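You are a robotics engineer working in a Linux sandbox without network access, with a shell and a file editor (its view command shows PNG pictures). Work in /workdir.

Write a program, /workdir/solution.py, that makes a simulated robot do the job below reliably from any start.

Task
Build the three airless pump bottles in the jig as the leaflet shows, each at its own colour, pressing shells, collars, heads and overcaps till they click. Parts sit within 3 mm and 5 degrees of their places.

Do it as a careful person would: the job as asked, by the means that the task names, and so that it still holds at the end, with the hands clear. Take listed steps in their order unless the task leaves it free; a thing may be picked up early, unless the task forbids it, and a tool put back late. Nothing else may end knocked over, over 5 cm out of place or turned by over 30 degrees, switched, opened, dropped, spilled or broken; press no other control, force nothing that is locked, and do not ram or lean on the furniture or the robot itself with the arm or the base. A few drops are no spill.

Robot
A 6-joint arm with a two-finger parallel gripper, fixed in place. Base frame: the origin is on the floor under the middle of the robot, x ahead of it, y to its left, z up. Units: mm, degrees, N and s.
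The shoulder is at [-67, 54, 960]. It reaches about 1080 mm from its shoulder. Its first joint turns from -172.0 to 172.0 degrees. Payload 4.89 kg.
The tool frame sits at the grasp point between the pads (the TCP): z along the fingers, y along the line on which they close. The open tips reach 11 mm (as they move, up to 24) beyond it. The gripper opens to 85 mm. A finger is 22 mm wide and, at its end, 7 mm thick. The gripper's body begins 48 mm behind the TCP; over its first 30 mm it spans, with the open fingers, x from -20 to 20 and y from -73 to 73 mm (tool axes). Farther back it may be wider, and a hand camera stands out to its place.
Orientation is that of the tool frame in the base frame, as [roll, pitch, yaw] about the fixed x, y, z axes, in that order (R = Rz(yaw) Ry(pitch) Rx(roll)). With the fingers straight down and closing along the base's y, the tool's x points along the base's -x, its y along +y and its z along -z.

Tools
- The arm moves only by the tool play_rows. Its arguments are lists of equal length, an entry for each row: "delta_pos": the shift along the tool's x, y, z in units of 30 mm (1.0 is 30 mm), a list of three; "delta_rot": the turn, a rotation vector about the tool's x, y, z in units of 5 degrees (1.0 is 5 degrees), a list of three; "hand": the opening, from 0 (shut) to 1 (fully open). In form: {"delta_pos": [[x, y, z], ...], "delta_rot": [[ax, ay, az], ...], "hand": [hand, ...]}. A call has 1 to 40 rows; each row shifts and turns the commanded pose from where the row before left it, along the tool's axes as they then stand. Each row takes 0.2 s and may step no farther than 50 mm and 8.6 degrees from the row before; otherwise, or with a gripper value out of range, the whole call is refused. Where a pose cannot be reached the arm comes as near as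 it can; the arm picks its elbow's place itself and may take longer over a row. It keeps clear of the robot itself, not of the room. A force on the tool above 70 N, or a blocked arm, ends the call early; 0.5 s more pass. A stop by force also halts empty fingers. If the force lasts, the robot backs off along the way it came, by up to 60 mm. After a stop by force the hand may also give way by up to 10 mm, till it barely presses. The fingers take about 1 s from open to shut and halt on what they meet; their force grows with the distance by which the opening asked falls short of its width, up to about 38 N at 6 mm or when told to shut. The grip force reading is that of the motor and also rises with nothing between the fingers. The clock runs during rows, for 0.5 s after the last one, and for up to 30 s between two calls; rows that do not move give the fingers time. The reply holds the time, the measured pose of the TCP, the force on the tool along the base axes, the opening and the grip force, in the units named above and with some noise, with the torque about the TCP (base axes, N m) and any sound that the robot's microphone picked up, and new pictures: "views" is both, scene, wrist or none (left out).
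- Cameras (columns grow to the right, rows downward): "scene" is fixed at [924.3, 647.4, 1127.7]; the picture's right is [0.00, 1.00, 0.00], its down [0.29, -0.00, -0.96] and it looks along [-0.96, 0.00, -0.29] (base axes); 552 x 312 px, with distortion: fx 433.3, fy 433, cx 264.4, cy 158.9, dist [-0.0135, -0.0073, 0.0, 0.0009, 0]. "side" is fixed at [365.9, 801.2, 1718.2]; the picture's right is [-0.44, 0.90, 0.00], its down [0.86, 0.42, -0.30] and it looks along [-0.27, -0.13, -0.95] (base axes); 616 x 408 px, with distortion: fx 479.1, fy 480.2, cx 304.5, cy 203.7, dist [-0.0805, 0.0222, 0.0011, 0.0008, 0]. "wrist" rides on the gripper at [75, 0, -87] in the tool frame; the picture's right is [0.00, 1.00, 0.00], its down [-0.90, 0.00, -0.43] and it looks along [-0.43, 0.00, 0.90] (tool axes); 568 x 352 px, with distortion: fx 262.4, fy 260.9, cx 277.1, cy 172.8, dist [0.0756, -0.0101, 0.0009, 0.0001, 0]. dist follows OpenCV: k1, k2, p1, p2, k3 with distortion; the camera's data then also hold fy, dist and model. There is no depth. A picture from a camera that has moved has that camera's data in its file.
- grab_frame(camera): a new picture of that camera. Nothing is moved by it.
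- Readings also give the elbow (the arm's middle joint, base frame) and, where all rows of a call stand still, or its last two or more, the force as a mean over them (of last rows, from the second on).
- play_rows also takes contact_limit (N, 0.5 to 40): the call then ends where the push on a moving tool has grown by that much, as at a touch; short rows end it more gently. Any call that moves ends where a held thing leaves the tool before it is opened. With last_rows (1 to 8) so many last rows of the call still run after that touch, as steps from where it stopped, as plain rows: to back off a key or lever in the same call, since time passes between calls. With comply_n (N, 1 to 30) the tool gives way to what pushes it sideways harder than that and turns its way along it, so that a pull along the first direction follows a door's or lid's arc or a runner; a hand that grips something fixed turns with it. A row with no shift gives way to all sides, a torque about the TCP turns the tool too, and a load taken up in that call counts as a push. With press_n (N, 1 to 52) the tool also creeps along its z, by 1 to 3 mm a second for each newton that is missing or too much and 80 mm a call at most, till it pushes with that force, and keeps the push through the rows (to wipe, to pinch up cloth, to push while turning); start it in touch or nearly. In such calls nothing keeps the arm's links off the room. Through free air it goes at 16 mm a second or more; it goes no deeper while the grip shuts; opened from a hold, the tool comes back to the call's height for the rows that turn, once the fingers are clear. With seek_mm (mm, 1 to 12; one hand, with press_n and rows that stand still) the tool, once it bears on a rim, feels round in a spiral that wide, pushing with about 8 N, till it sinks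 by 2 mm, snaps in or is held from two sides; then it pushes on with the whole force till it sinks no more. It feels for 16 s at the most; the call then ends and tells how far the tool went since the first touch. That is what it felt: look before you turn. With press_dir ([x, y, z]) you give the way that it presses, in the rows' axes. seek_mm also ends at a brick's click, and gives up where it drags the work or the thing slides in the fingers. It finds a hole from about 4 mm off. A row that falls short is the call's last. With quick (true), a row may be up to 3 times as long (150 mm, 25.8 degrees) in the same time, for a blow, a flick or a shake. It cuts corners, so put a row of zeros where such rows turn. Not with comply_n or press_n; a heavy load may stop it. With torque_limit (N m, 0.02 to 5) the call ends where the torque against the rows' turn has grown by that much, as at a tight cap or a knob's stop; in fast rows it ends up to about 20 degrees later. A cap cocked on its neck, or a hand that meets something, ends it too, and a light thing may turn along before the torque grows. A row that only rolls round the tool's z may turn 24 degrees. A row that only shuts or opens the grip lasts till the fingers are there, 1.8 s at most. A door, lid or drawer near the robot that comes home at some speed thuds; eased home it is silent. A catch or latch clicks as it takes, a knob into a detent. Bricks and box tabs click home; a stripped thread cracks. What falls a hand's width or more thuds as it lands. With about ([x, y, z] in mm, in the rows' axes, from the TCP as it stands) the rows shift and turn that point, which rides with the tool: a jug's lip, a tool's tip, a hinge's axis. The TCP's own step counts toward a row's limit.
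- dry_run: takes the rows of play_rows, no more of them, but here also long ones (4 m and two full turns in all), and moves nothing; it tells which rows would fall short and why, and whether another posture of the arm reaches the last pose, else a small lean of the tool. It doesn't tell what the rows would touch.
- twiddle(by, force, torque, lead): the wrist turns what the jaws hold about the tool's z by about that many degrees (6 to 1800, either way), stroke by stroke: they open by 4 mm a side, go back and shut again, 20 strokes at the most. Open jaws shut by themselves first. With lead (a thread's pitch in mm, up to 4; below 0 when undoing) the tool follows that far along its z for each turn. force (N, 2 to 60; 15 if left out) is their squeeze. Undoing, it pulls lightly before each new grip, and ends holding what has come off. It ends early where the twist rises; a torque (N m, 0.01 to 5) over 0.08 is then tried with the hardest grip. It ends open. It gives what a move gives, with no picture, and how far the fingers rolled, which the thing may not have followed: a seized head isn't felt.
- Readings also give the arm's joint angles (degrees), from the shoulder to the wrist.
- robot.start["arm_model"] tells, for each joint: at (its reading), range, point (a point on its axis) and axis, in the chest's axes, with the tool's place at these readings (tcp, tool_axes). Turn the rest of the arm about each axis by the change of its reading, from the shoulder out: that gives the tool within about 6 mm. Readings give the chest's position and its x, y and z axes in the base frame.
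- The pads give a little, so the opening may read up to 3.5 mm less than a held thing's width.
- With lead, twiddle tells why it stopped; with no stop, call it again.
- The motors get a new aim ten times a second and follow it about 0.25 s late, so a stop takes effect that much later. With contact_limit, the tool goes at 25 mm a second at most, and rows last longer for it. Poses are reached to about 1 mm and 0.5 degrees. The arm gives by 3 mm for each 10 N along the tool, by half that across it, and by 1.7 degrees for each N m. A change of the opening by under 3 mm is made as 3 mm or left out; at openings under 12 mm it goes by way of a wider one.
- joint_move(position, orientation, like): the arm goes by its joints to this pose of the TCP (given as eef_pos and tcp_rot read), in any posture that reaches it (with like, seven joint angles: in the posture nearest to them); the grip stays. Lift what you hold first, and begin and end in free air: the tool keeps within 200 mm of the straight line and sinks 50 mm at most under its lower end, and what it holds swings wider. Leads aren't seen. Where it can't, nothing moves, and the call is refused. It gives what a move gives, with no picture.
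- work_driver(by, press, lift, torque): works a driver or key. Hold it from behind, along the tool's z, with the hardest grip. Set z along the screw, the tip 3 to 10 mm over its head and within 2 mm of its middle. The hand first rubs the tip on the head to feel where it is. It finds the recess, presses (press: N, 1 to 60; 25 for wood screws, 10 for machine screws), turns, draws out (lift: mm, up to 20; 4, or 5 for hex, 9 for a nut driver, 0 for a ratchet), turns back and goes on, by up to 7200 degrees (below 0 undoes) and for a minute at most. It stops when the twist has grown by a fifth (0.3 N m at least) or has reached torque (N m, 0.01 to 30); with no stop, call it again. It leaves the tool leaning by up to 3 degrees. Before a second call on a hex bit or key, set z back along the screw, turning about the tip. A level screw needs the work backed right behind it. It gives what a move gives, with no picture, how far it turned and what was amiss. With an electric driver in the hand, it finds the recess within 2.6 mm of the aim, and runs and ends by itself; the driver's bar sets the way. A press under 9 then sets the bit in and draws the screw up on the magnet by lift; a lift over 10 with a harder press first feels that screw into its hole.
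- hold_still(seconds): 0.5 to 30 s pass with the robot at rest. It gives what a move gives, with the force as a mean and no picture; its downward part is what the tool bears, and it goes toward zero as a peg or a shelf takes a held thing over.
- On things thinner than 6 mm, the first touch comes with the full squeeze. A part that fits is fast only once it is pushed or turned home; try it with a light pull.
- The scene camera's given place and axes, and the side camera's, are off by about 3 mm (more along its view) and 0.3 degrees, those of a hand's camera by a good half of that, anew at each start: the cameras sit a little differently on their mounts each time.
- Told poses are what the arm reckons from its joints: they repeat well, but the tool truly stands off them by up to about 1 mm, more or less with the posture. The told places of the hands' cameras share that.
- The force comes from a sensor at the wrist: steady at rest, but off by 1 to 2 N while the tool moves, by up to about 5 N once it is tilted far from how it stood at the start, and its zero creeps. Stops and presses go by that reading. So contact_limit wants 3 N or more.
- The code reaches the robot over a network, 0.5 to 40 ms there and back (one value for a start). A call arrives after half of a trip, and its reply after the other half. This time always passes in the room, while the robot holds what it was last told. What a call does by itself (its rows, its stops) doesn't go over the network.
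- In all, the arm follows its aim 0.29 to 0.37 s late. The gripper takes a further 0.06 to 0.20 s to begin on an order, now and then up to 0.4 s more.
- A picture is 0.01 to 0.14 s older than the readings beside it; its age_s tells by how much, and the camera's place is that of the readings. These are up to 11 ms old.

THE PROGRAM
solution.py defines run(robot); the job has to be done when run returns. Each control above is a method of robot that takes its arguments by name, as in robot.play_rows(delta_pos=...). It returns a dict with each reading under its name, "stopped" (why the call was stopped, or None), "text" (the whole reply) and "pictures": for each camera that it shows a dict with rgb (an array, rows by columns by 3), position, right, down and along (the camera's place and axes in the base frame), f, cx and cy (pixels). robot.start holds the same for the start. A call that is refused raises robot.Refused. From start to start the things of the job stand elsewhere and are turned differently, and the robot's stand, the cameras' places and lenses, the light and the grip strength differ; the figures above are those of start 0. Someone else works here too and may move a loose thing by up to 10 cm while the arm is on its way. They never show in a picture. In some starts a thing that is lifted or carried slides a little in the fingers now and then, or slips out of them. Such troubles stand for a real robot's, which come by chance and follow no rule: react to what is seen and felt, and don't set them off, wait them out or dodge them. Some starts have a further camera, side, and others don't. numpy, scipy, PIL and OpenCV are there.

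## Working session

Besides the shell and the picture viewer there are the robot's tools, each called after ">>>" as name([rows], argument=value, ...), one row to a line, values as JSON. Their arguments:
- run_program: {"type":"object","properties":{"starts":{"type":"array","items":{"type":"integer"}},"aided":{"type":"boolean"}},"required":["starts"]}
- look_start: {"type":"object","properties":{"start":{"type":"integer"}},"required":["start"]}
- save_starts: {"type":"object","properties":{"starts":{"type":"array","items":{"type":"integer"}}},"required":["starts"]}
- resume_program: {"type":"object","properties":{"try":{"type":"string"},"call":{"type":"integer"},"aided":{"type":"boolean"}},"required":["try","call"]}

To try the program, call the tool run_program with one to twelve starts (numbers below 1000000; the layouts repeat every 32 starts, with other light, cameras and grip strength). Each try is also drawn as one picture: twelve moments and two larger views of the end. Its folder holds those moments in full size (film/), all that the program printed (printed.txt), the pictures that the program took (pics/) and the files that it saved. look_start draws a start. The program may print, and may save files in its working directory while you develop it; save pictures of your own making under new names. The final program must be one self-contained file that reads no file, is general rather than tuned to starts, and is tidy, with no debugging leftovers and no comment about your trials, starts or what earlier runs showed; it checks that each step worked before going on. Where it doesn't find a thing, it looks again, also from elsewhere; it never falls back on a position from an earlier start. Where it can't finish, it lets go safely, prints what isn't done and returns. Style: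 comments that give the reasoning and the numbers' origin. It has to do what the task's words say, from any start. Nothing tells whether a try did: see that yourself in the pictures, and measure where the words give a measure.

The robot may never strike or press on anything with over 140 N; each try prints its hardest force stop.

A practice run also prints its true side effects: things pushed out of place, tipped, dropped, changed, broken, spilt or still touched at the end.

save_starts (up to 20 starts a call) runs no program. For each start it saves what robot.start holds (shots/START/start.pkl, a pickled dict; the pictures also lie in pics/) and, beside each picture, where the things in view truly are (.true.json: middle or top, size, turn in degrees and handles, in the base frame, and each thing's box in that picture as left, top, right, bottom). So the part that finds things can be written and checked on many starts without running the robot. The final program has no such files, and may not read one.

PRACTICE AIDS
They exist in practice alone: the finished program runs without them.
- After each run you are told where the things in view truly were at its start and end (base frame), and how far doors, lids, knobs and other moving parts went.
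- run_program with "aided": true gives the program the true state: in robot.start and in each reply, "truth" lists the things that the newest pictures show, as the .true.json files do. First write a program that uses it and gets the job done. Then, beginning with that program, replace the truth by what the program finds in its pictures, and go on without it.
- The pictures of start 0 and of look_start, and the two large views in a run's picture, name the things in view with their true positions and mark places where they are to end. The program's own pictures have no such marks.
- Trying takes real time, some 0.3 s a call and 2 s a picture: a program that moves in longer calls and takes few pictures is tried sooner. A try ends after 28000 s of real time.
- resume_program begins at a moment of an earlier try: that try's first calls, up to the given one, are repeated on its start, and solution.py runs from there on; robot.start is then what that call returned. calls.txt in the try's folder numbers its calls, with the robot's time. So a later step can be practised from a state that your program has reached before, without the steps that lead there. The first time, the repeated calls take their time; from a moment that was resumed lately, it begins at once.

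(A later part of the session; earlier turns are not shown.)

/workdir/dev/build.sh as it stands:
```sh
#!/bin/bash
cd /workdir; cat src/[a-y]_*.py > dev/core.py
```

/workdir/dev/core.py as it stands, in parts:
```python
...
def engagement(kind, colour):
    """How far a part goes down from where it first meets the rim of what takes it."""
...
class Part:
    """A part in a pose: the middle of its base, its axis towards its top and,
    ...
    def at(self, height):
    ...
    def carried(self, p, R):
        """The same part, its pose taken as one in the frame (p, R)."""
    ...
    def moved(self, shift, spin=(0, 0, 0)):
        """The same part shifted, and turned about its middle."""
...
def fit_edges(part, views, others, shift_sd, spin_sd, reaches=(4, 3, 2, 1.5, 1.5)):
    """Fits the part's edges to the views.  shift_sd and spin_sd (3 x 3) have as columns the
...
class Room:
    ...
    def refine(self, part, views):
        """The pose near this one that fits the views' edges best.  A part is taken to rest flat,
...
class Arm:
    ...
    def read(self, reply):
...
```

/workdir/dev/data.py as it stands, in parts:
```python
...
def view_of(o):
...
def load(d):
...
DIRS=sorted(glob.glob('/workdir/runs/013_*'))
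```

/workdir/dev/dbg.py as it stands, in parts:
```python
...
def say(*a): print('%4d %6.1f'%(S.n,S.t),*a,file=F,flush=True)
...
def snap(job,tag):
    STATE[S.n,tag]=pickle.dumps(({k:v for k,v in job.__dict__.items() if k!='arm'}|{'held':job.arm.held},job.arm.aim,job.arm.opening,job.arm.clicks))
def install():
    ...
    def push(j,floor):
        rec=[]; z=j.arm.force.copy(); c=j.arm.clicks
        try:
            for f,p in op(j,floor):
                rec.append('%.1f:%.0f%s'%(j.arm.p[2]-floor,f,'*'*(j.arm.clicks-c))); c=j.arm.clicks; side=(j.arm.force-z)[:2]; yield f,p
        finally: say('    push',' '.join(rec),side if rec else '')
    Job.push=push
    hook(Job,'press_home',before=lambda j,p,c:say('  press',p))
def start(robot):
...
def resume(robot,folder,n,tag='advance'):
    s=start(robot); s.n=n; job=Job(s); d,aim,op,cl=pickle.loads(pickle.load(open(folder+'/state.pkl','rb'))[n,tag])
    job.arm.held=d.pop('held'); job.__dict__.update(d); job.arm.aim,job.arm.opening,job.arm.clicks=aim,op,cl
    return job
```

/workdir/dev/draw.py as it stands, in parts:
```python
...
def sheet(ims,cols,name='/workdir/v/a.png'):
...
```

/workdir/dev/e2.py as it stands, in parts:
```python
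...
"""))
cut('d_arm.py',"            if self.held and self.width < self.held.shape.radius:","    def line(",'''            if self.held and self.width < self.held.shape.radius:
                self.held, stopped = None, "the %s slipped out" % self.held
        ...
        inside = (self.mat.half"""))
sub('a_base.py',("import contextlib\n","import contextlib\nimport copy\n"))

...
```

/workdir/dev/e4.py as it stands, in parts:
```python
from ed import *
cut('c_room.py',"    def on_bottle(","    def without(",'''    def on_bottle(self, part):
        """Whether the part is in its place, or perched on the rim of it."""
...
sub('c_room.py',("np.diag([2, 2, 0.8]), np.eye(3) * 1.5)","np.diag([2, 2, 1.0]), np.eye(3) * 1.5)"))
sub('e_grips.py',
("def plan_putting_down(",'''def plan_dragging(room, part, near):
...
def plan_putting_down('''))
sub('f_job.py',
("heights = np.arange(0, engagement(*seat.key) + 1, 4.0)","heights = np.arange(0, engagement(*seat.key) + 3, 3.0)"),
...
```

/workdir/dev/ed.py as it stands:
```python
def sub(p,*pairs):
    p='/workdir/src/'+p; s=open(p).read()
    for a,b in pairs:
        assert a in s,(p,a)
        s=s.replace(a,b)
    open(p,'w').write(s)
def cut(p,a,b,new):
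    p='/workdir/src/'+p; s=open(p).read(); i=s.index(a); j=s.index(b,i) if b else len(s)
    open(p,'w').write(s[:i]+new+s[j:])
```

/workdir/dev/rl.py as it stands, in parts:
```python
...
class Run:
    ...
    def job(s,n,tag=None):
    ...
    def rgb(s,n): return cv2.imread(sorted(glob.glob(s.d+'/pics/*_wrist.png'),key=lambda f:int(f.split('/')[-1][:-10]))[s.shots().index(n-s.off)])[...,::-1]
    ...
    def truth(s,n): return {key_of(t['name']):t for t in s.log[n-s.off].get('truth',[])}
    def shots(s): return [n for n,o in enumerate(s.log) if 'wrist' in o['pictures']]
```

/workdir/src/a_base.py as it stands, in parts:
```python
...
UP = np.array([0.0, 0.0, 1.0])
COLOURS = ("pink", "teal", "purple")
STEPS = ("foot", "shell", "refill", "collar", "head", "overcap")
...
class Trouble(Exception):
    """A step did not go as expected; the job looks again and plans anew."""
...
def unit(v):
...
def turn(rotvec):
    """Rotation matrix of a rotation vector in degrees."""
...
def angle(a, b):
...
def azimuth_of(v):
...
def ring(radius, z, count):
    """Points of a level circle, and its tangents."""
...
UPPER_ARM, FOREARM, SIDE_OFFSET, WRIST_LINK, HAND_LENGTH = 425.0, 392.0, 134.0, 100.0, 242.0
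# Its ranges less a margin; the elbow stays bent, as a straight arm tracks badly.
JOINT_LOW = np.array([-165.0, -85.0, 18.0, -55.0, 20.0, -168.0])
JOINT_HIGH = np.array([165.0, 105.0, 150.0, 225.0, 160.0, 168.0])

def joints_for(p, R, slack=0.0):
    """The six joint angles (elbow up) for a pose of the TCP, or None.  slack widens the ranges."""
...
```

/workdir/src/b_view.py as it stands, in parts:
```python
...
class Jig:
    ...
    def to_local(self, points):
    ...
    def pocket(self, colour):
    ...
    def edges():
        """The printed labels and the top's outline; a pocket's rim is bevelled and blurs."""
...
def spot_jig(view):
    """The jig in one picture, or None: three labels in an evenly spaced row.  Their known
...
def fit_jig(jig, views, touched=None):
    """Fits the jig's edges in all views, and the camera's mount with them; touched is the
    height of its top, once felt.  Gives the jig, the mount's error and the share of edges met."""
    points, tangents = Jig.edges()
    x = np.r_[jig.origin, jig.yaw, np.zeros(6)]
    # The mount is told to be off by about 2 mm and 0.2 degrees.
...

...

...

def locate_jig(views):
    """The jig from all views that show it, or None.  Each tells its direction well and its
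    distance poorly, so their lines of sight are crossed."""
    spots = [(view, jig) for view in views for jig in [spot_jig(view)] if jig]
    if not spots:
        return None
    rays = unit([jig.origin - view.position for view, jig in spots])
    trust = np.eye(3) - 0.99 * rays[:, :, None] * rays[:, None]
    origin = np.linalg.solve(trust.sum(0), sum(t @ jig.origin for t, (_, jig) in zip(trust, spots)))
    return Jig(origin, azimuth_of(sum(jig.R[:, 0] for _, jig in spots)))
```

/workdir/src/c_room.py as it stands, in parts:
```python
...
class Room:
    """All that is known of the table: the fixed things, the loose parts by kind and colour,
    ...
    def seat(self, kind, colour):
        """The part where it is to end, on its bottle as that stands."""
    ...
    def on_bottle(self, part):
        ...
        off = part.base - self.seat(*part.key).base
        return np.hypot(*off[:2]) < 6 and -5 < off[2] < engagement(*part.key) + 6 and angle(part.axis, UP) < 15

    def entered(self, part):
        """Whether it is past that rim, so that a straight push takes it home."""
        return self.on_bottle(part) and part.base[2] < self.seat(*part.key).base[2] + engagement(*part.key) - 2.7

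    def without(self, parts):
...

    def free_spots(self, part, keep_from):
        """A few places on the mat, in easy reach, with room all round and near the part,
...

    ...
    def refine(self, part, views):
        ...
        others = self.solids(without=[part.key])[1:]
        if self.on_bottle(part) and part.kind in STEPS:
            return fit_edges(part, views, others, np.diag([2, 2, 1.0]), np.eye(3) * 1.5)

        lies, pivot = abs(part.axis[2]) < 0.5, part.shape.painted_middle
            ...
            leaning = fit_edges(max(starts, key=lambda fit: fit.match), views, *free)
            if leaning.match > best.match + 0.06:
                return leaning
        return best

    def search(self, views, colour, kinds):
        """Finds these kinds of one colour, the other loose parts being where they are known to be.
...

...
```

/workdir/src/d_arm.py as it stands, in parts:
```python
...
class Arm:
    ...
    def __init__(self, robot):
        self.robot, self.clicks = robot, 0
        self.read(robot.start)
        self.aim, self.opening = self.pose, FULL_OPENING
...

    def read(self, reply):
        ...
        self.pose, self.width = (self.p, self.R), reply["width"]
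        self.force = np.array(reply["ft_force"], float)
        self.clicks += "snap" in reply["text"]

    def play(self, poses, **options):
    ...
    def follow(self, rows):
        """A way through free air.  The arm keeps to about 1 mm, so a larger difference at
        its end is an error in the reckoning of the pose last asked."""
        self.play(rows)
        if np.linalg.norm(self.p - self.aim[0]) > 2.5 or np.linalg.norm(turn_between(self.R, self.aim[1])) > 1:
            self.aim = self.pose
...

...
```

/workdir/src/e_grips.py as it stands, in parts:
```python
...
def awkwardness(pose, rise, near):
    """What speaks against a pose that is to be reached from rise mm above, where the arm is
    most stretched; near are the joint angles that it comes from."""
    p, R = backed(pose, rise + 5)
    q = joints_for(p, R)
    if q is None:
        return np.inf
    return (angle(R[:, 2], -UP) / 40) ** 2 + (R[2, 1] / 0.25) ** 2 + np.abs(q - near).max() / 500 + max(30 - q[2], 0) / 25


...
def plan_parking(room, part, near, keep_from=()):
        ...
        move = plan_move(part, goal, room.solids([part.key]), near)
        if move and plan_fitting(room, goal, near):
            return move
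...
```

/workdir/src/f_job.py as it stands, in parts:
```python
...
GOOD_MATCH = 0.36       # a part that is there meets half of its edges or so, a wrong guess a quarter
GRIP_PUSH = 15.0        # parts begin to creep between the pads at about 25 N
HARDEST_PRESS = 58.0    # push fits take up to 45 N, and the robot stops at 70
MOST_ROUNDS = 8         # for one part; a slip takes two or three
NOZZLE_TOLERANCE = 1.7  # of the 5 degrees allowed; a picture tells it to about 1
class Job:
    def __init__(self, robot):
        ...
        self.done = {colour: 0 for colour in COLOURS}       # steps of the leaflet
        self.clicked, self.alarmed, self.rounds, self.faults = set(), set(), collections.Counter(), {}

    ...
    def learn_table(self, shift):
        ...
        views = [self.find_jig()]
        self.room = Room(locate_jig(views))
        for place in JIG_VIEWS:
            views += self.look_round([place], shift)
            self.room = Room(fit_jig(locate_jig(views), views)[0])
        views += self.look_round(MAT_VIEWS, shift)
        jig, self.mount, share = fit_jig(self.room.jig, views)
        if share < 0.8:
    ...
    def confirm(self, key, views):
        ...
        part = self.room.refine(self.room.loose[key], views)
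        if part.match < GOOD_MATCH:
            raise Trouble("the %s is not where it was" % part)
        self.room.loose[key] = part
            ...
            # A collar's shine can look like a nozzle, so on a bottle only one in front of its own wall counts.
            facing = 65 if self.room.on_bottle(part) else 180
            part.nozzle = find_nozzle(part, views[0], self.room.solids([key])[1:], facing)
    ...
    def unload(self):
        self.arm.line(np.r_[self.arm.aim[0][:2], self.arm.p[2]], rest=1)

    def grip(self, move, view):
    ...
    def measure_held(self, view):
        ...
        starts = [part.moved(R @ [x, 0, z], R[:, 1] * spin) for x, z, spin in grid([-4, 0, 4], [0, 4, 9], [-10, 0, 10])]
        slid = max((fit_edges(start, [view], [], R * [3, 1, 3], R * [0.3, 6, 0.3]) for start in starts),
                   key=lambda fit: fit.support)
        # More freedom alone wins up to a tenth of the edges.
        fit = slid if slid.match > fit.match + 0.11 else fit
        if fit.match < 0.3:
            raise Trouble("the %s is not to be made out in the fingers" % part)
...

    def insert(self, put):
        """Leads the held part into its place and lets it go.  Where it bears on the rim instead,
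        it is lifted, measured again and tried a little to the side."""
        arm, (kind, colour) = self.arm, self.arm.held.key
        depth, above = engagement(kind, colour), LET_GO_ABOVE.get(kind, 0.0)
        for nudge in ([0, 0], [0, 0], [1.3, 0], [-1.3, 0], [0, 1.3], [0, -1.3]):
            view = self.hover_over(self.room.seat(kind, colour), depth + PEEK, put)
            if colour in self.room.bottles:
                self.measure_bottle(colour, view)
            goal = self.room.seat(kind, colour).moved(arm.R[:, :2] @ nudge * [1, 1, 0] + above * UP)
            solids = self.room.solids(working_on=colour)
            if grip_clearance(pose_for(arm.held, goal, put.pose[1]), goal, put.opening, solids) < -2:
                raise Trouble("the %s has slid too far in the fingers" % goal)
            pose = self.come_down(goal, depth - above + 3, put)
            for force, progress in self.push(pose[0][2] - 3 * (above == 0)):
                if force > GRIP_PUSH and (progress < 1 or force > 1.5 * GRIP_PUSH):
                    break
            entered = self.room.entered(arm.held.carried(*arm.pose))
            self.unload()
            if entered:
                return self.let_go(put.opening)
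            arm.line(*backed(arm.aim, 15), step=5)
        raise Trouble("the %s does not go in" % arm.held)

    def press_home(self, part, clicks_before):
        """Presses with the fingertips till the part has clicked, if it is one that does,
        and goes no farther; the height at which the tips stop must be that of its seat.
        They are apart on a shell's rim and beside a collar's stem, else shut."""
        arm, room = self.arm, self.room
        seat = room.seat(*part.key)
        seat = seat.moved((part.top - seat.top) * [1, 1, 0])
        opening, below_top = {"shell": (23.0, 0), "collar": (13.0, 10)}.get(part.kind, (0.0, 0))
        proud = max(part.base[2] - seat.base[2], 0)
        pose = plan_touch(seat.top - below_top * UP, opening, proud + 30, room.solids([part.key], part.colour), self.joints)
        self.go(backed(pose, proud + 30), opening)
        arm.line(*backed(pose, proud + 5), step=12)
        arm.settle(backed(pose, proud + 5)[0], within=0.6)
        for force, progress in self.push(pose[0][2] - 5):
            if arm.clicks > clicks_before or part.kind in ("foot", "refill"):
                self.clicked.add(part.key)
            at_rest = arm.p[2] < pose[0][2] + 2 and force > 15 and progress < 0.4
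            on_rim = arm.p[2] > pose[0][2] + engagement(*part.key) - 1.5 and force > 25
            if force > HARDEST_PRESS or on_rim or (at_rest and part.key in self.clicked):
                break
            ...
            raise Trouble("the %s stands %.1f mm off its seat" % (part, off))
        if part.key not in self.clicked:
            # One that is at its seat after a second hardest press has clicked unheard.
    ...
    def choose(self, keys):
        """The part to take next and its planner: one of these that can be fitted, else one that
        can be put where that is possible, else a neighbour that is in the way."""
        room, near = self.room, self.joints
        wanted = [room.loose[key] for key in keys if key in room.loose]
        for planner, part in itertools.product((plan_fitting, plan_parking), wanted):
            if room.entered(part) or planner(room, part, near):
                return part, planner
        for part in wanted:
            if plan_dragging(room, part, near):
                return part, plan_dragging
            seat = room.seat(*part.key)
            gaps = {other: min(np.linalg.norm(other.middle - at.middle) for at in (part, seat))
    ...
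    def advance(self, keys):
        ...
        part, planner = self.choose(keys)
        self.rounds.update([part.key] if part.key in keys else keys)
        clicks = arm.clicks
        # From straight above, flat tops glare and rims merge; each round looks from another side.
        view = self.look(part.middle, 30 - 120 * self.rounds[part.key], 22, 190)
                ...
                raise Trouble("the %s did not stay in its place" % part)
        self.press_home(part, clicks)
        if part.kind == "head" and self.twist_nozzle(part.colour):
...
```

```bash
cd /workdir/dev; python3 - <<'E'
import pickle
s=pickle.load(open('/workdir/runs/018_start70/log.pkl','rb'))[0]
m=s['arm_model']; print(str(m)[:1200])
r=pickle.load(open('/workdir/shots/6/room2.pkl','rb')); print(r.loose['refill','pink'].base)
E
ls ../shots/*/room2.pkl | wc -l
```

```text
{'at': [2.46, 2.44, 0.0, 108.21, 110.69, 89.85, 2.39], 'range': [[-170.0, 170.0], [-95.0, 112.0], [0.0, 0.0], [2.0, 164.0], [-66.0, 273.0], [-170.0, 170.0], [-175.0, 175.0]], 'point': [[60.0, 0.0, 0.0], [54.1, 137.9, 0.0], [54.1, 137.9, 0.0], [77.8, 7.8, 424.6], [444.3, 23.5, 286.4], [438.8, 150.4, 286.4], [538.8, 154.9, 186.4]], 'axis': [[0.0, 0.0, 1.0], [-0.0429, 0.9991, 0.0], [0.0, 0.0, 0.0], [-0.0429, 0.9991, 0.0], [0.0429, -0.9991, 0.0], [-0.9991, -0.0429, -0.0006], [0.0005, 0.0026, -1.0]], 'slides': [False, False, False, False, False, False, False], 'tcp': [538.8, 155.3, 44.4], 'tool_axes': [[-1.0, -0.0012, -0.0005], [-0.0012, 1.0, 0.0026], [0.0005, 0.0026, -1.0]]}
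0Traceback (most recent call last):
  File "<stdin>", line 4, in <module>
FileNotFoundError: [Errno 2] No such file or directory: '/workdir/shots/6/room2.pkl'
ls: cannot access '../shots/*/room2.pkl': No such file or directory
```

```bash
cd /workdir/dev; cat data.py | head -40; python3 - <<'E'
from data import *
print(len(DIRS),[d.split('/')[-1] for d in DIRS if os.path.exists(d+'/room2.pkl')])
E
```

```text
import pickle,glob,numpy as np,os,sys
from core import *
np.set_printoptions(precision=1,suppress=True,linewidth=200)
NAMES={'bottle foot':'foot','outer shell':'shell','pump collar':'collar','pump head':'head','overcap':'overcap'}
def key_of(n):
    if 'refill' in n: return ('refill',{'short':'pink','medium':'teal','long':'purple'}[n.split()[0]])
    c,r=n.split(' ',1); return (NAMES[r],c) if r in NAMES else None
def view_of(o):
    R=Rotation.from_euler('xyz',o['tcp_rot'],degrees=True).as_matrix()
    return View(o['pictures']['wrist'],(np.array(o['eef_pos']),R,o['width']))
def load(d):
    log=pickle.load(open(d+'/log.pkl','rb')); T={}
    for _,o in log:
        for t in o.get('truth',[]):
            k=key_of(t['name'])
            T[k or t['name']]=t
    views=[view_of(o) for _,o in log[1:]]
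    c=d+'/jig.pkl'
    if os.path.exists(c): o,y,err=pickle.load(open(c,'rb')); jig=Jig(o,y)
    else:
        jig=locate_jig(views[:6]); j0=jig; jig,err,sh=fit_jig(jig,views); z=jig.origin[2]; e0=err; jig,err,sh=fit_jig(jig,views,768.); print(j0.origin,z,e0,err,round(sh,3)); pickle.dump((jig.origin,jig.yaw,err),open(c,'wb'))
    for v in views: v.correct(err)
    return log,views,jig,err,T
DIRS=sorted(glob.glob('/workdir/runs/013_*'))
10 ['013_start33', '013_start34', '013_start36', '013_start41', '013_start43', '013_start48', '013_start52', '013_start57', '013_start59', '013_start61']
```

```bash
cd /workdir/dev; cat > t_j.py <<'E'
from rl import *
r=Run('018_start65'); S=r.shots(); print(S[:28])
def view(n):
    o=dict(r.log[n]); o['pictures']={'wrist':dict(o['pictures']['wrist'],rgb=r.rgb(n))}; return view_of(o)
V=[view(n) for n in S if 0<n<=26]
for k in range(1,6):
    s=spot_jig(V[k-1]); j=locate_jig(V[:k]); f=fit_jig(j,V[:k]); print(k,s and s.origin,j.origin,f[0].origin,f[0].yaw.round(1),f[1],round(f[2],2))
g=fit_jig(f[0],V); print(g[0].origin,g[1],g[2])
g=fit_jig(Jig([599.7,-463.9,768.2],-135),V); print(g[0].origin,g[1],g[2])
sheet([cv2.resize(r.rgb(n)[...,::-1],None,fx=.7,fy=.7) for n in S[1:7]],3)
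E
python3 t_j.py
```

```text
[0, 2, 4, 6, 8, 10, 12, 14, 16, 18, 20, 22, 24, 26, 28, 30, 32, 34, 36, 38, 40, 42, 44, 46, 48, 50, 52, 54]
1 [ 594.5 -505.8  698.4] [ 594.5 -505.8  698.4] [ 589.4 -509.4  695. ] -134.6 [-0.  0. -0.  0. -0. -0.] 0.5
2 [ 596.9 -467.   772.6] [ 598.4 -463.4  767.3] [ 599.8 -464.1  770.1] -134.9 [-0.3  0.3  0.2  0.3 -0.  -0. ] 1.0
3 [ 599.3 -463.9  771.9] [ 598.3 -464.2  768.5] [ 599.5 -463.5  769. ] -135.0 [ 0.7 -0.1  1.1  0.3 -0.2  0.1] 1.0
4 [ 601.9 -462.3  772.9] [ 598.5 -464.1  766.8] [ 599.6 -463.7  767.8] -135.0 [ 0.5 -1.1  2.   0.3 -0.1  0. ] 1.0
5 [ 930.6 -766.7  513.3] [ 612.  -472.4  806.8] [ 612.8 -472.3  809.6] -134.9 [-1.2  1.3 -3.5  0.3 -0.2 -0.1] 0.2
[ 614.8 -470.8  806.1] [-2.7 -0.3  1.   0.5  0.4  0. ] 0.21710590797300103
[ 599.5 -463.8  768.5] [ 0.6 -1.1  1.2  0.2 -0.2  0. ] 0.9799350519326168
```

View /workdir/v/a.png

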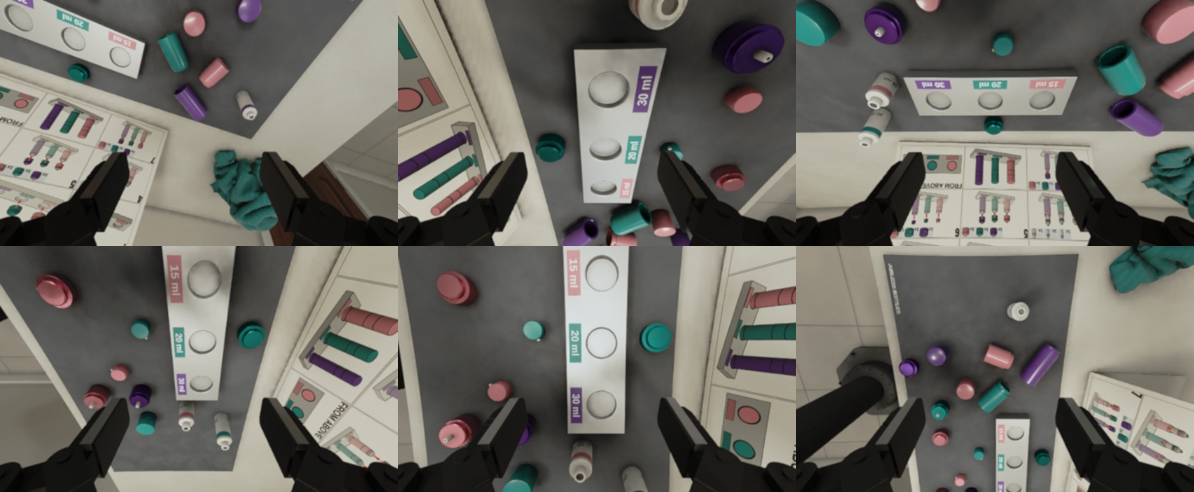

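```bash
cd /workdir/dev; python3 - <<'E'
from ed import *
# joints
sub('a_base.py',('''JOINT_LOW = np.array([-165.0, -85.0, 18.0, -55.0, 20.0, -168.0])
JOINT_HIGH = np.array([165.0, 105.0, 150.0, 225.0, 160.0, 168.0])''','''JOINT_LOW = np.array([-167.0, -88.0, 15.0, -58.0, 17.0, -171.0])
JOINT_HIGH = np.array([167.0, 108.0, 153.0, 228.0, 163.0, 171.0])'''))
sub('e_grips.py',('''    most stretched; near are the joint angles that it comes from."""
    p, R = backed(pose, rise + 5)
    q = joints_for(p, R)
    if q is None:
        return np.inf
    return (angle(R[:, 2], -UP) / 40) ** 2 + (R[2, 1] / 0.25) ** 2 + np.abs(q - near).max() / 500 + max(30 - q[2], 0) / 25
''','''    most stretched; near are the joint angles that it comes from.  Each joint keeps 3 degrees
    for corrections, and an elbow or a wrist that is nearly straight tracks badly."""
    p, R = backed(pose, rise + 5)
    q = joints_for(p, R, slack=-3.0)
    if q is None:
        return np.inf
    straightness = max(30 - q[2], 0) + max(abs(q[4] - 90) - 55, 0)
    return (angle(R[:, 2], -UP) / 40) ** 2 + (R[2, 1] / 0.25) ** 2 + np.abs(q - near).max() / 500 + straightness / 25
'''))
sub('a_base.py',("# Its ranges less a margin; the elbow stays bent, as a straight arm tracks badly.","# Its ranges less a margin; the elbow stays bent."))
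# jig
cut('b_view.py','def locate_jig(views):',None,'''def locate_jig(views):
    """The jig that fits the views best, and the share of its edges met.  A view tells its direction
    well and its distance poorly, and may have been fooled, so lines of sight are crossed in pairs."""
    spots = [(jig, unit(jig.origin - view.position)) for view in views for jig in [spot_jig(view)] if jig]
    fits = []
    for pair in itertools.combinations_with_replacement(spots, 2):
        trust = [np.eye(3) - 0.99 * np.outer(ray, ray) for _, ray in pair]
        origin = np.linalg.solve(sum(trust), sum(t @ jig.origin for t, (jig, _) in zip(trust, pair)))
        fits.append(fit_jig(Jig(origin, azimuth_of(sum(jig.R[:, 0] for jig, _ in pair))), views))
    jig, _, share = max(fits, key=lambda fit: fit[2])
    return jig, share
''')
sub('b_view.py',('''    points, tangents = Jig.edges()
    x = np.r_''','''    points, tangents = Jig.edges()
    x = np.r_'''))
sub('f_job.py',('''        self.room = Room(locate_jig(views))
        for place in JIG_VIEWS:
            views += self.look_round([place], shift)
            self.room = Room(fit_jig(locate_jig(views), views)[0])
        views += self.look_round(MAT_VIEWS, shift)
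''','''        self.room = Room(spot_jig(views[0]))
        # One view may misjudge its distance by a fifth, so the hand stays far off till two agree.
        for side in (-90, 0, 180):
            views += self.look_round([((0, -10, 0), side, 20, 400)], shift)
            jig, share = locate_jig(views)
            self.room = Room(jig)
            if share > 0.8 and len(views) > 1:
                break
        else:
            raise Trouble("the jig is not to be made out")
        views += self.look_round(JIG_VIEWS + MAT_VIEWS, shift)
'''))
# clicks
sub('d_arm.py',('''        self.robot, self.clicks = robot, 0
        self.read''','''        self.robot = robot
        self.working_on, self.clicked = None, set()     # a click is put down to the part worked on
        self.read'''),
('''        self.force = np.array(reply["ft_force"], float)
        self.clicks += "snap" in reply["text"]
''','''        self.force, self.torque = np.array(reply["ft_force"], float), 1000 * np.array(reply["ft_torque"], float)
        if "snap" in reply["text"]:
            self.clicked.add(self.working_on)
'''),
('''        """A way through free air.  The arm keeps to about 1 mm, so a larger difference at
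        its end is an error in the reckoning of the pose last asked."""
        self.play(rows)
        if np.linalg.norm(self.p - self.aim[0]) > 2.5 or''','''        """A way that ends in free air.  The arm keeps to about 1 mm, so a far larger difference
        at its end is an error in the reckoning of the pose last asked."""
        self.play(rows)
        if np.linalg.norm(self.p - self.aim[0]) > 3.5 or'''))
sub('f_job.py',('''        self.clicked, self.alarmed, self.rounds, self.faults = set(), set(), collections.Counter(), {}''','''        self.alarmed, self.rounds, self.faults = set(), collections.Counter(), {}'''),
('''    def press_home(self, part, clicks_before):''','''    def press_home(self, part):'''),
('''        for force, progress in self.push(pose[0][2] - 5):
            if arm.clicks > clicks_before or part.kind in ("foot", "refill"):
                self.clicked.add(part.key)
''','''        if part.kind in ("foot", "refill"):
            arm.clicked.add(part.key)
        for force, progress in self.push(pose[0][2] - 5):
'''),
("part.key in self.clicked","part.key in arm.clicked"),("part.key not in self.clicked","part.key not in arm.clicked"),("self.clicked.add(part.key)","arm.clicked.add(part.key)"),
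("        clicks = arm.clicks\n","        arm.working_on = part.key\n"),
("self.press_home(part, clicks)","self.press_home(part)"),
('''        self.arm.line(np.r_[self.arm.aim[0][:2], self.arm.p[2]], rest=1)
''','''        """Asks for the height that the tool has, which takes the push off."""
        p, R = self.arm.aim
        self.arm.follow([(np.r_[p[:2], self.arm.p[2]], R)] * 2)
'''),
# held
('''        slid = max((fit_edges(start, [view], [], R * [3, 1, 3], R * [0.3, 6, 0.3]) for start in starts),
                   key=lambda fit: fit.support)
        # More freedom alone wins up to a tenth of the edges.
        fit = slid if slid.match > fit.match + 0.11 else fit
''','''        slides = {slid: np.linalg.norm(slid.middle - part.middle) for start in starts
                  for slid in [fit_edges(start, [view], [], R * [3, 1, 3], R * [0.3, 6, 0.3])]}
        # More freedom alone wins some edges, the more the farther it goes, so a slide has to earn its length.
        slid = max(slides, key=lambda slid: slid.support - 4 * slides[slid])
        fit = slid if slid.match > fit.match + 0.07 + 0.012 * slides[slid] else fit
'''),
("facing = 65 if","facing = 50 if"),
('''        if part.match < GOOD_MATCH:
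            raise Trouble("the %s is not where it was" % part)''','''        # On its bottle, much of a part is seen against its own colour.
        if part.match < GOOD_MATCH - 0.08 * self.room.on_bottle(part):
            raise Trouble("the %s is not where it was" % part)'''),
)
cut('f_job.py','    def insert(self, put):','    def press_home','''    def insert(self, put):
        """Leads the held part into its place and lets it go; one that will not enter is measured anew."""
        arm, (kind, colour) = self.arm, self.arm.held.key
        depth, above = engagement(kind, colour), LET_GO_ABOVE.get(kind, 0.0)
        for _ in range(3):
            view = self.hover_over(self.room.seat(kind, colour), depth + PEEK, put)
            if colour in self.room.bottles:
                self.measure_bottle(colour, view)
            goal = self.room.seat(kind, colour).moved(above * UP)
            solids = self.room.solids(working_on=colour)
            if grip_clearance(pose_for(arm.held, goal, put.pose[1]), goal, put.opening, solids) < -2:
                raise Trouble("the %s has slid too far in the fingers" % goal)
            pose = self.come_down(goal, depth - above + 3, put)
            if self.feel_in(pose[0][2] - 3 * (above == 0)):
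                return self.let_go(put.opening)
            arm.line(*backed(arm.aim, 15), step=5)
        raise Trouble("the %s does not go in" % arm.held)

    def feel_in(self, floor):
        """Pushes the held part down and tells whether it has entered.  The fits have about half a
        millimetre of play.  Where it bears on the rim, the torque shows on which side: a part that
        goes over the rim is moved towards that side, one that goes inside it away from there."""
        arm, inside = self.arm, self.arm.held.kind in ("foot", "refill")
        for step in (0.7, 0.7, 0.7, 0.5, 0.5):
            start, zero = arm.p, np.array([arm.force, arm.torque])
            for force, progress in self.push(floor):
                part = arm.held.carried(*arm.pose)
                # A refill rubs from the rim on.
                most = GRIP_PUSH if self.room.entered(part) or part.kind == "refill" else RIM_PUSH
                if force > most and (progress < 1 or force > 1.5 * most):
                    break
            part, (force, torque) = arm.held.carried(*arm.pose), np.array([arm.force, arm.torque]) - zero
            side = unit(np.cross(UP, torque - np.cross(part.base - arm.p, force)))
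            self.unload()
            if self.room.entered(part):
                return True
            start = start + side * (-step if inside else step)
            arm.line(np.r_[arm.aim[0][:2], start[2]])
            arm.settle(start, within=0.3)
        return False

''')
sub('f_job.py',('''GRIP_PUSH = 15.0        # parts begin to creep between the pads at about 25 N
''','''GRIP_PUSH = 15.0        # parts begin to creep between the pads at about 25 N
RIM_PUSH = 7.0          # and, borne on one side only, to tip between them at about 12 N
'''),
('''        wanted = [room.loose[key] for key in keys if key in room.loose]
''','''        wanted = [room.loose[key] for key in keys if key in room.loose]
        for part in room.loose.values():
            # What the growing bottles would shut in is fetched while it can be.
            if self.rounds[part.key] < 3 and not room.on_bottle(part) and not can_grip(room.foreseen(part), part, near):
                for planner in (plan_fitting, plan_parking)[part not in wanted:]:
                    if planner(room, part, near):
                        return part, planner
'''),
('''        self.rounds.update([part.key] if part.key in keys else keys)
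''','''        self.rounds.update([part.key] + ([] if part.key in keys else keys))
'''),
('''        """The part to take next and its planner: one of these that can be fitted, else one that
        can be put where that is possible, else a neighbour that is in the way."""''','''        """The part to take next and its planner: as a rule one of these that can be fitted, else one
        that can be put where that is possible, else a neighbour that is in the way."""'''))
sub('c_room.py',('''    def free_spots(self''','''    def foreseen(self, part):
        """The room with this part alone on the table, and the bottles as tall as they can be at its turn."""
        room, step = self.without(self.loose.values()), STEPS.index(part.kind)
        kinds = {colour: STEPS[:step + (colour != part.colour)] for colour in COLOURS}
        room.bottles = {colour: Part("built " + kinds[colour][-1], colour, self.jig.pocket(colour), UP)
                        for colour in COLOURS if kinds[colour]}
        return room

    def free_spots(self'''),
('''        if self.on_bottle(part) and part.kind in STEPS:
            return fit_edges(part, views, others, np.diag([2, 2, 1.0]), np.eye(3) * 1.5)
''','''        if self.on_bottle(part):
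            return self.refine_on_bottle(part, views, others)
'''),
('''            if leaning.match > best.match + 0.06:
                return leaning
''','''            if leaning.match > best.match + 0.06 and min(abs(leaning.lowest - floor) for floor in floors) < 3:
                return leaning
'''),
('''    def search(self''','''    def refine_on_bottle(self, part, views, others):
        """A part on its bottle is upright, or else cocked: down at one side and on the rim at the other."""
        best = fit_edges(part, views, others, np.diag([2, 2, 1.0]), np.eye(3) * 1.5)
        if best.match < 0.5 and part.kind != "refill":
            depth = engagement(*part.key)
            base, slope = self.seat(*part.key).at(depth / 2), min(depth / 2 / part.shape.radius, 0.22)
            cocked = max((fit_edges(Part(*part.key, base, axis), views[:4], others, np.eye(3), np.eye(3) * 4)
                          for axis in ring(slope, 1, 6)[0]), key=lambda fit: fit.match)
            if cocked.match > best.match + 0.12:
                return cocked
        return best

    def search(self'''),
('''        return np.hypot(*off[:2]) < 6 and -5 < off[2] < engagement(*part.key) + 6 and angle(part.axis, UP) < 15''',
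 '''        return np.hypot(*off[:2]) < 6 and -5 < off[2] < engagement(*part.key) + 6 and angle(part.axis, UP) < 20'''),
('''        return self.on_bottle(part) and part.base[2] < self.seat(*part.key).base[2] + engagement(*part.key) - 2.7''',
 '''        rim = self.seat(*part.key).base[2] + engagement(*part.key)
        return self.on_bottle(part) and part.base[2] < rim - 2.7 and angle(part.axis, UP) < 7'''))
sub('e_grips.py',('''        if move and plan_fitting(room, goal, near):''','''        if move and plan_fitting(room, goal, near):'''))
E
grep -n "def plan_parking" -A8 ../src/e_grips.py; grep -n "def plan_fitting" -A8 ../src/e_grips.py
```

```text
134:def plan_parking(room, part, near, keep_from=()):
135-    """The move to a free spot from which the part can be fitted, or None."""
136-    for goal in rests(room, part, keep_from) if can_grip(room, part, near) else ():
137-        move = plan_move(part, goal, room.solids([part.key]), near)
138-        if move and plan_fitting(room, goal, near):
139-            return move
140-    return None
141-
142-
112:def plan_fitting(room, part, near):
113-    """The move that takes the part straight to its bottle, or None."""
114-    goal = room.seat(*part.key).moved(UP * LET_GO_ABOVE.get(part.kind, 0))
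115-    if part.nozzle is None:
116-        goal.nozzle = None
117-    return plan_move(part, goal, room.solids([part.key], part.colour), near)
118-
119-
120-def can_grip(room, part, near):
```

```bash
cd /workdir/dev; python3 - <<'E'
from ed import *
sub('e_grips.py',("        if move and plan_fitting(room, goal, near):","        if move and plan_fitting(room, goal, near) and can_grip(room.foreseen(goal), goal, near):"))
s=open('dbg.py').read()
s=s.replace("job.arm.opening,job.arm.clicks))","job.arm.opening,job.arm.clicked))").replace("job.arm.clicks=aim,op,cl","job.arm.clicked=aim,op,cl if isinstance(cl,set) else set()")
s=s.replace("c=j.arm.clicks","c=len(j.arm.clicked)").replace("(j.arm.clicks-c)","(len(j.arm.clicked)-c)").replace("lambda j,p,c:say('  press',p)","lambda j,p:say('  press',p)")
open('dbg.py','w').write(s)
E
bash build.sh; cat > t_x.py <<'E'
from rl import *
import time
for run,n,key in (('018_start73',552,('collar','teal')),('018_start72',643,('collar','purple')),('018_start73',646,('collar','teal')),('018_start65',637,('head','pink')),('018_start73',734,('head','purple'))):
    r=Run(run); v=r.view(n); j=r.job(n,'confirm'); room=j['room']; T=r.truth(n).get(key)
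    p=room.refine(room.loose[key],[v]); print(run,n,key,p.at(p.shape.length/2),'tilt %.0f m %.2f'%(angle(p.axis,UP),p.match),room.entered(p),T and (T['centre'],T['tilt']))
r=Run('018_start65'); S=r.shots()
def view(n):
    o=dict(r.log[n]); o['pictures']={'wrist':dict(o['pictures']['wrist'],rgb=r.rgb(n))}; return view_of(o)
V=[view(n) for n in S if 0<n<=10]
for vs in (V[:2],[V[0],V[4]],[V[0],V[4],V[2]]):
    t=time.time(); j,s=locate_jig(vs); print(j.origin,s,time.time()-t)
for d in sorted(glob.glob('/workdir/runs/01[68]_*')):
    r=Run(d); n=min(k[0] for k in r.keys); room=r.job(n,'advance')['room']; near=np.delete(r.log[n]['joint angles'],2); t=time.time()
    bad=[p for p in room.loose.values() if not can_grip(room.foreseen(p),p,near)]; t=time.time()-t
    print(d[-11:],'%.1fs'%t,[(str(p),room.jig.to_local(p.middle)[:2].round().tolist(),bool(plan_parking(room,p,near))) for p in bad])
E
python3 t_x.py
```

```text
018_start73 552 ('collar', 'teal') [556.8 505.3 853.6] tilt 11 m 0.63 False ([557.0, 506.0, 855.0], 14)
018_start72 643 ('collar', 'purple') [857.3 -83.8 875.2] tilt 11 m 0.70 False ([857.0, -86.0, 875.0], 13)
018_start73 646 ('collar', 'teal') [556.  505.4 853.8] tilt 12 m 0.59 False ([556.0, 506.0, 854.0], 13)
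018_start65 637 ('head', 'pink') [ 656.6 -407.6  861.9] tilt 0 m 0.34 True ([656.0, -408.0, 860.0], 0)
018_start73 734 ('head', 'purple') [709.7 340.2 755.3] tilt 0 m 0.45 False None
[ 599.8 -464.1  770.1] 0.997776619088096 0.20964550971984863
[ 589.6 -508.3  701.3] 0.27954164371074836 0.21064043045043945
[ 599.2 -463.9  769.1] 0.99993779296875 0.6063497066497803
016_start31 1.2s []
016_start36 1.8s []
016_start43 1.3s []
016_start48 0.8s []
016_start52 2.4s []
016_start57 0.6s []
016_start59 0.8s []
016_start61 1.8s []
018_start65 0.5s []
018_start66 2.2s []
018_start67 0.8s []
018_start69 1.0s []
018_start70 3.9s [('pink refill', [121.0, 67.0], True)]
018_start71 0.7s []
018_start72 0.4s []
018_start73 1.2s []
```

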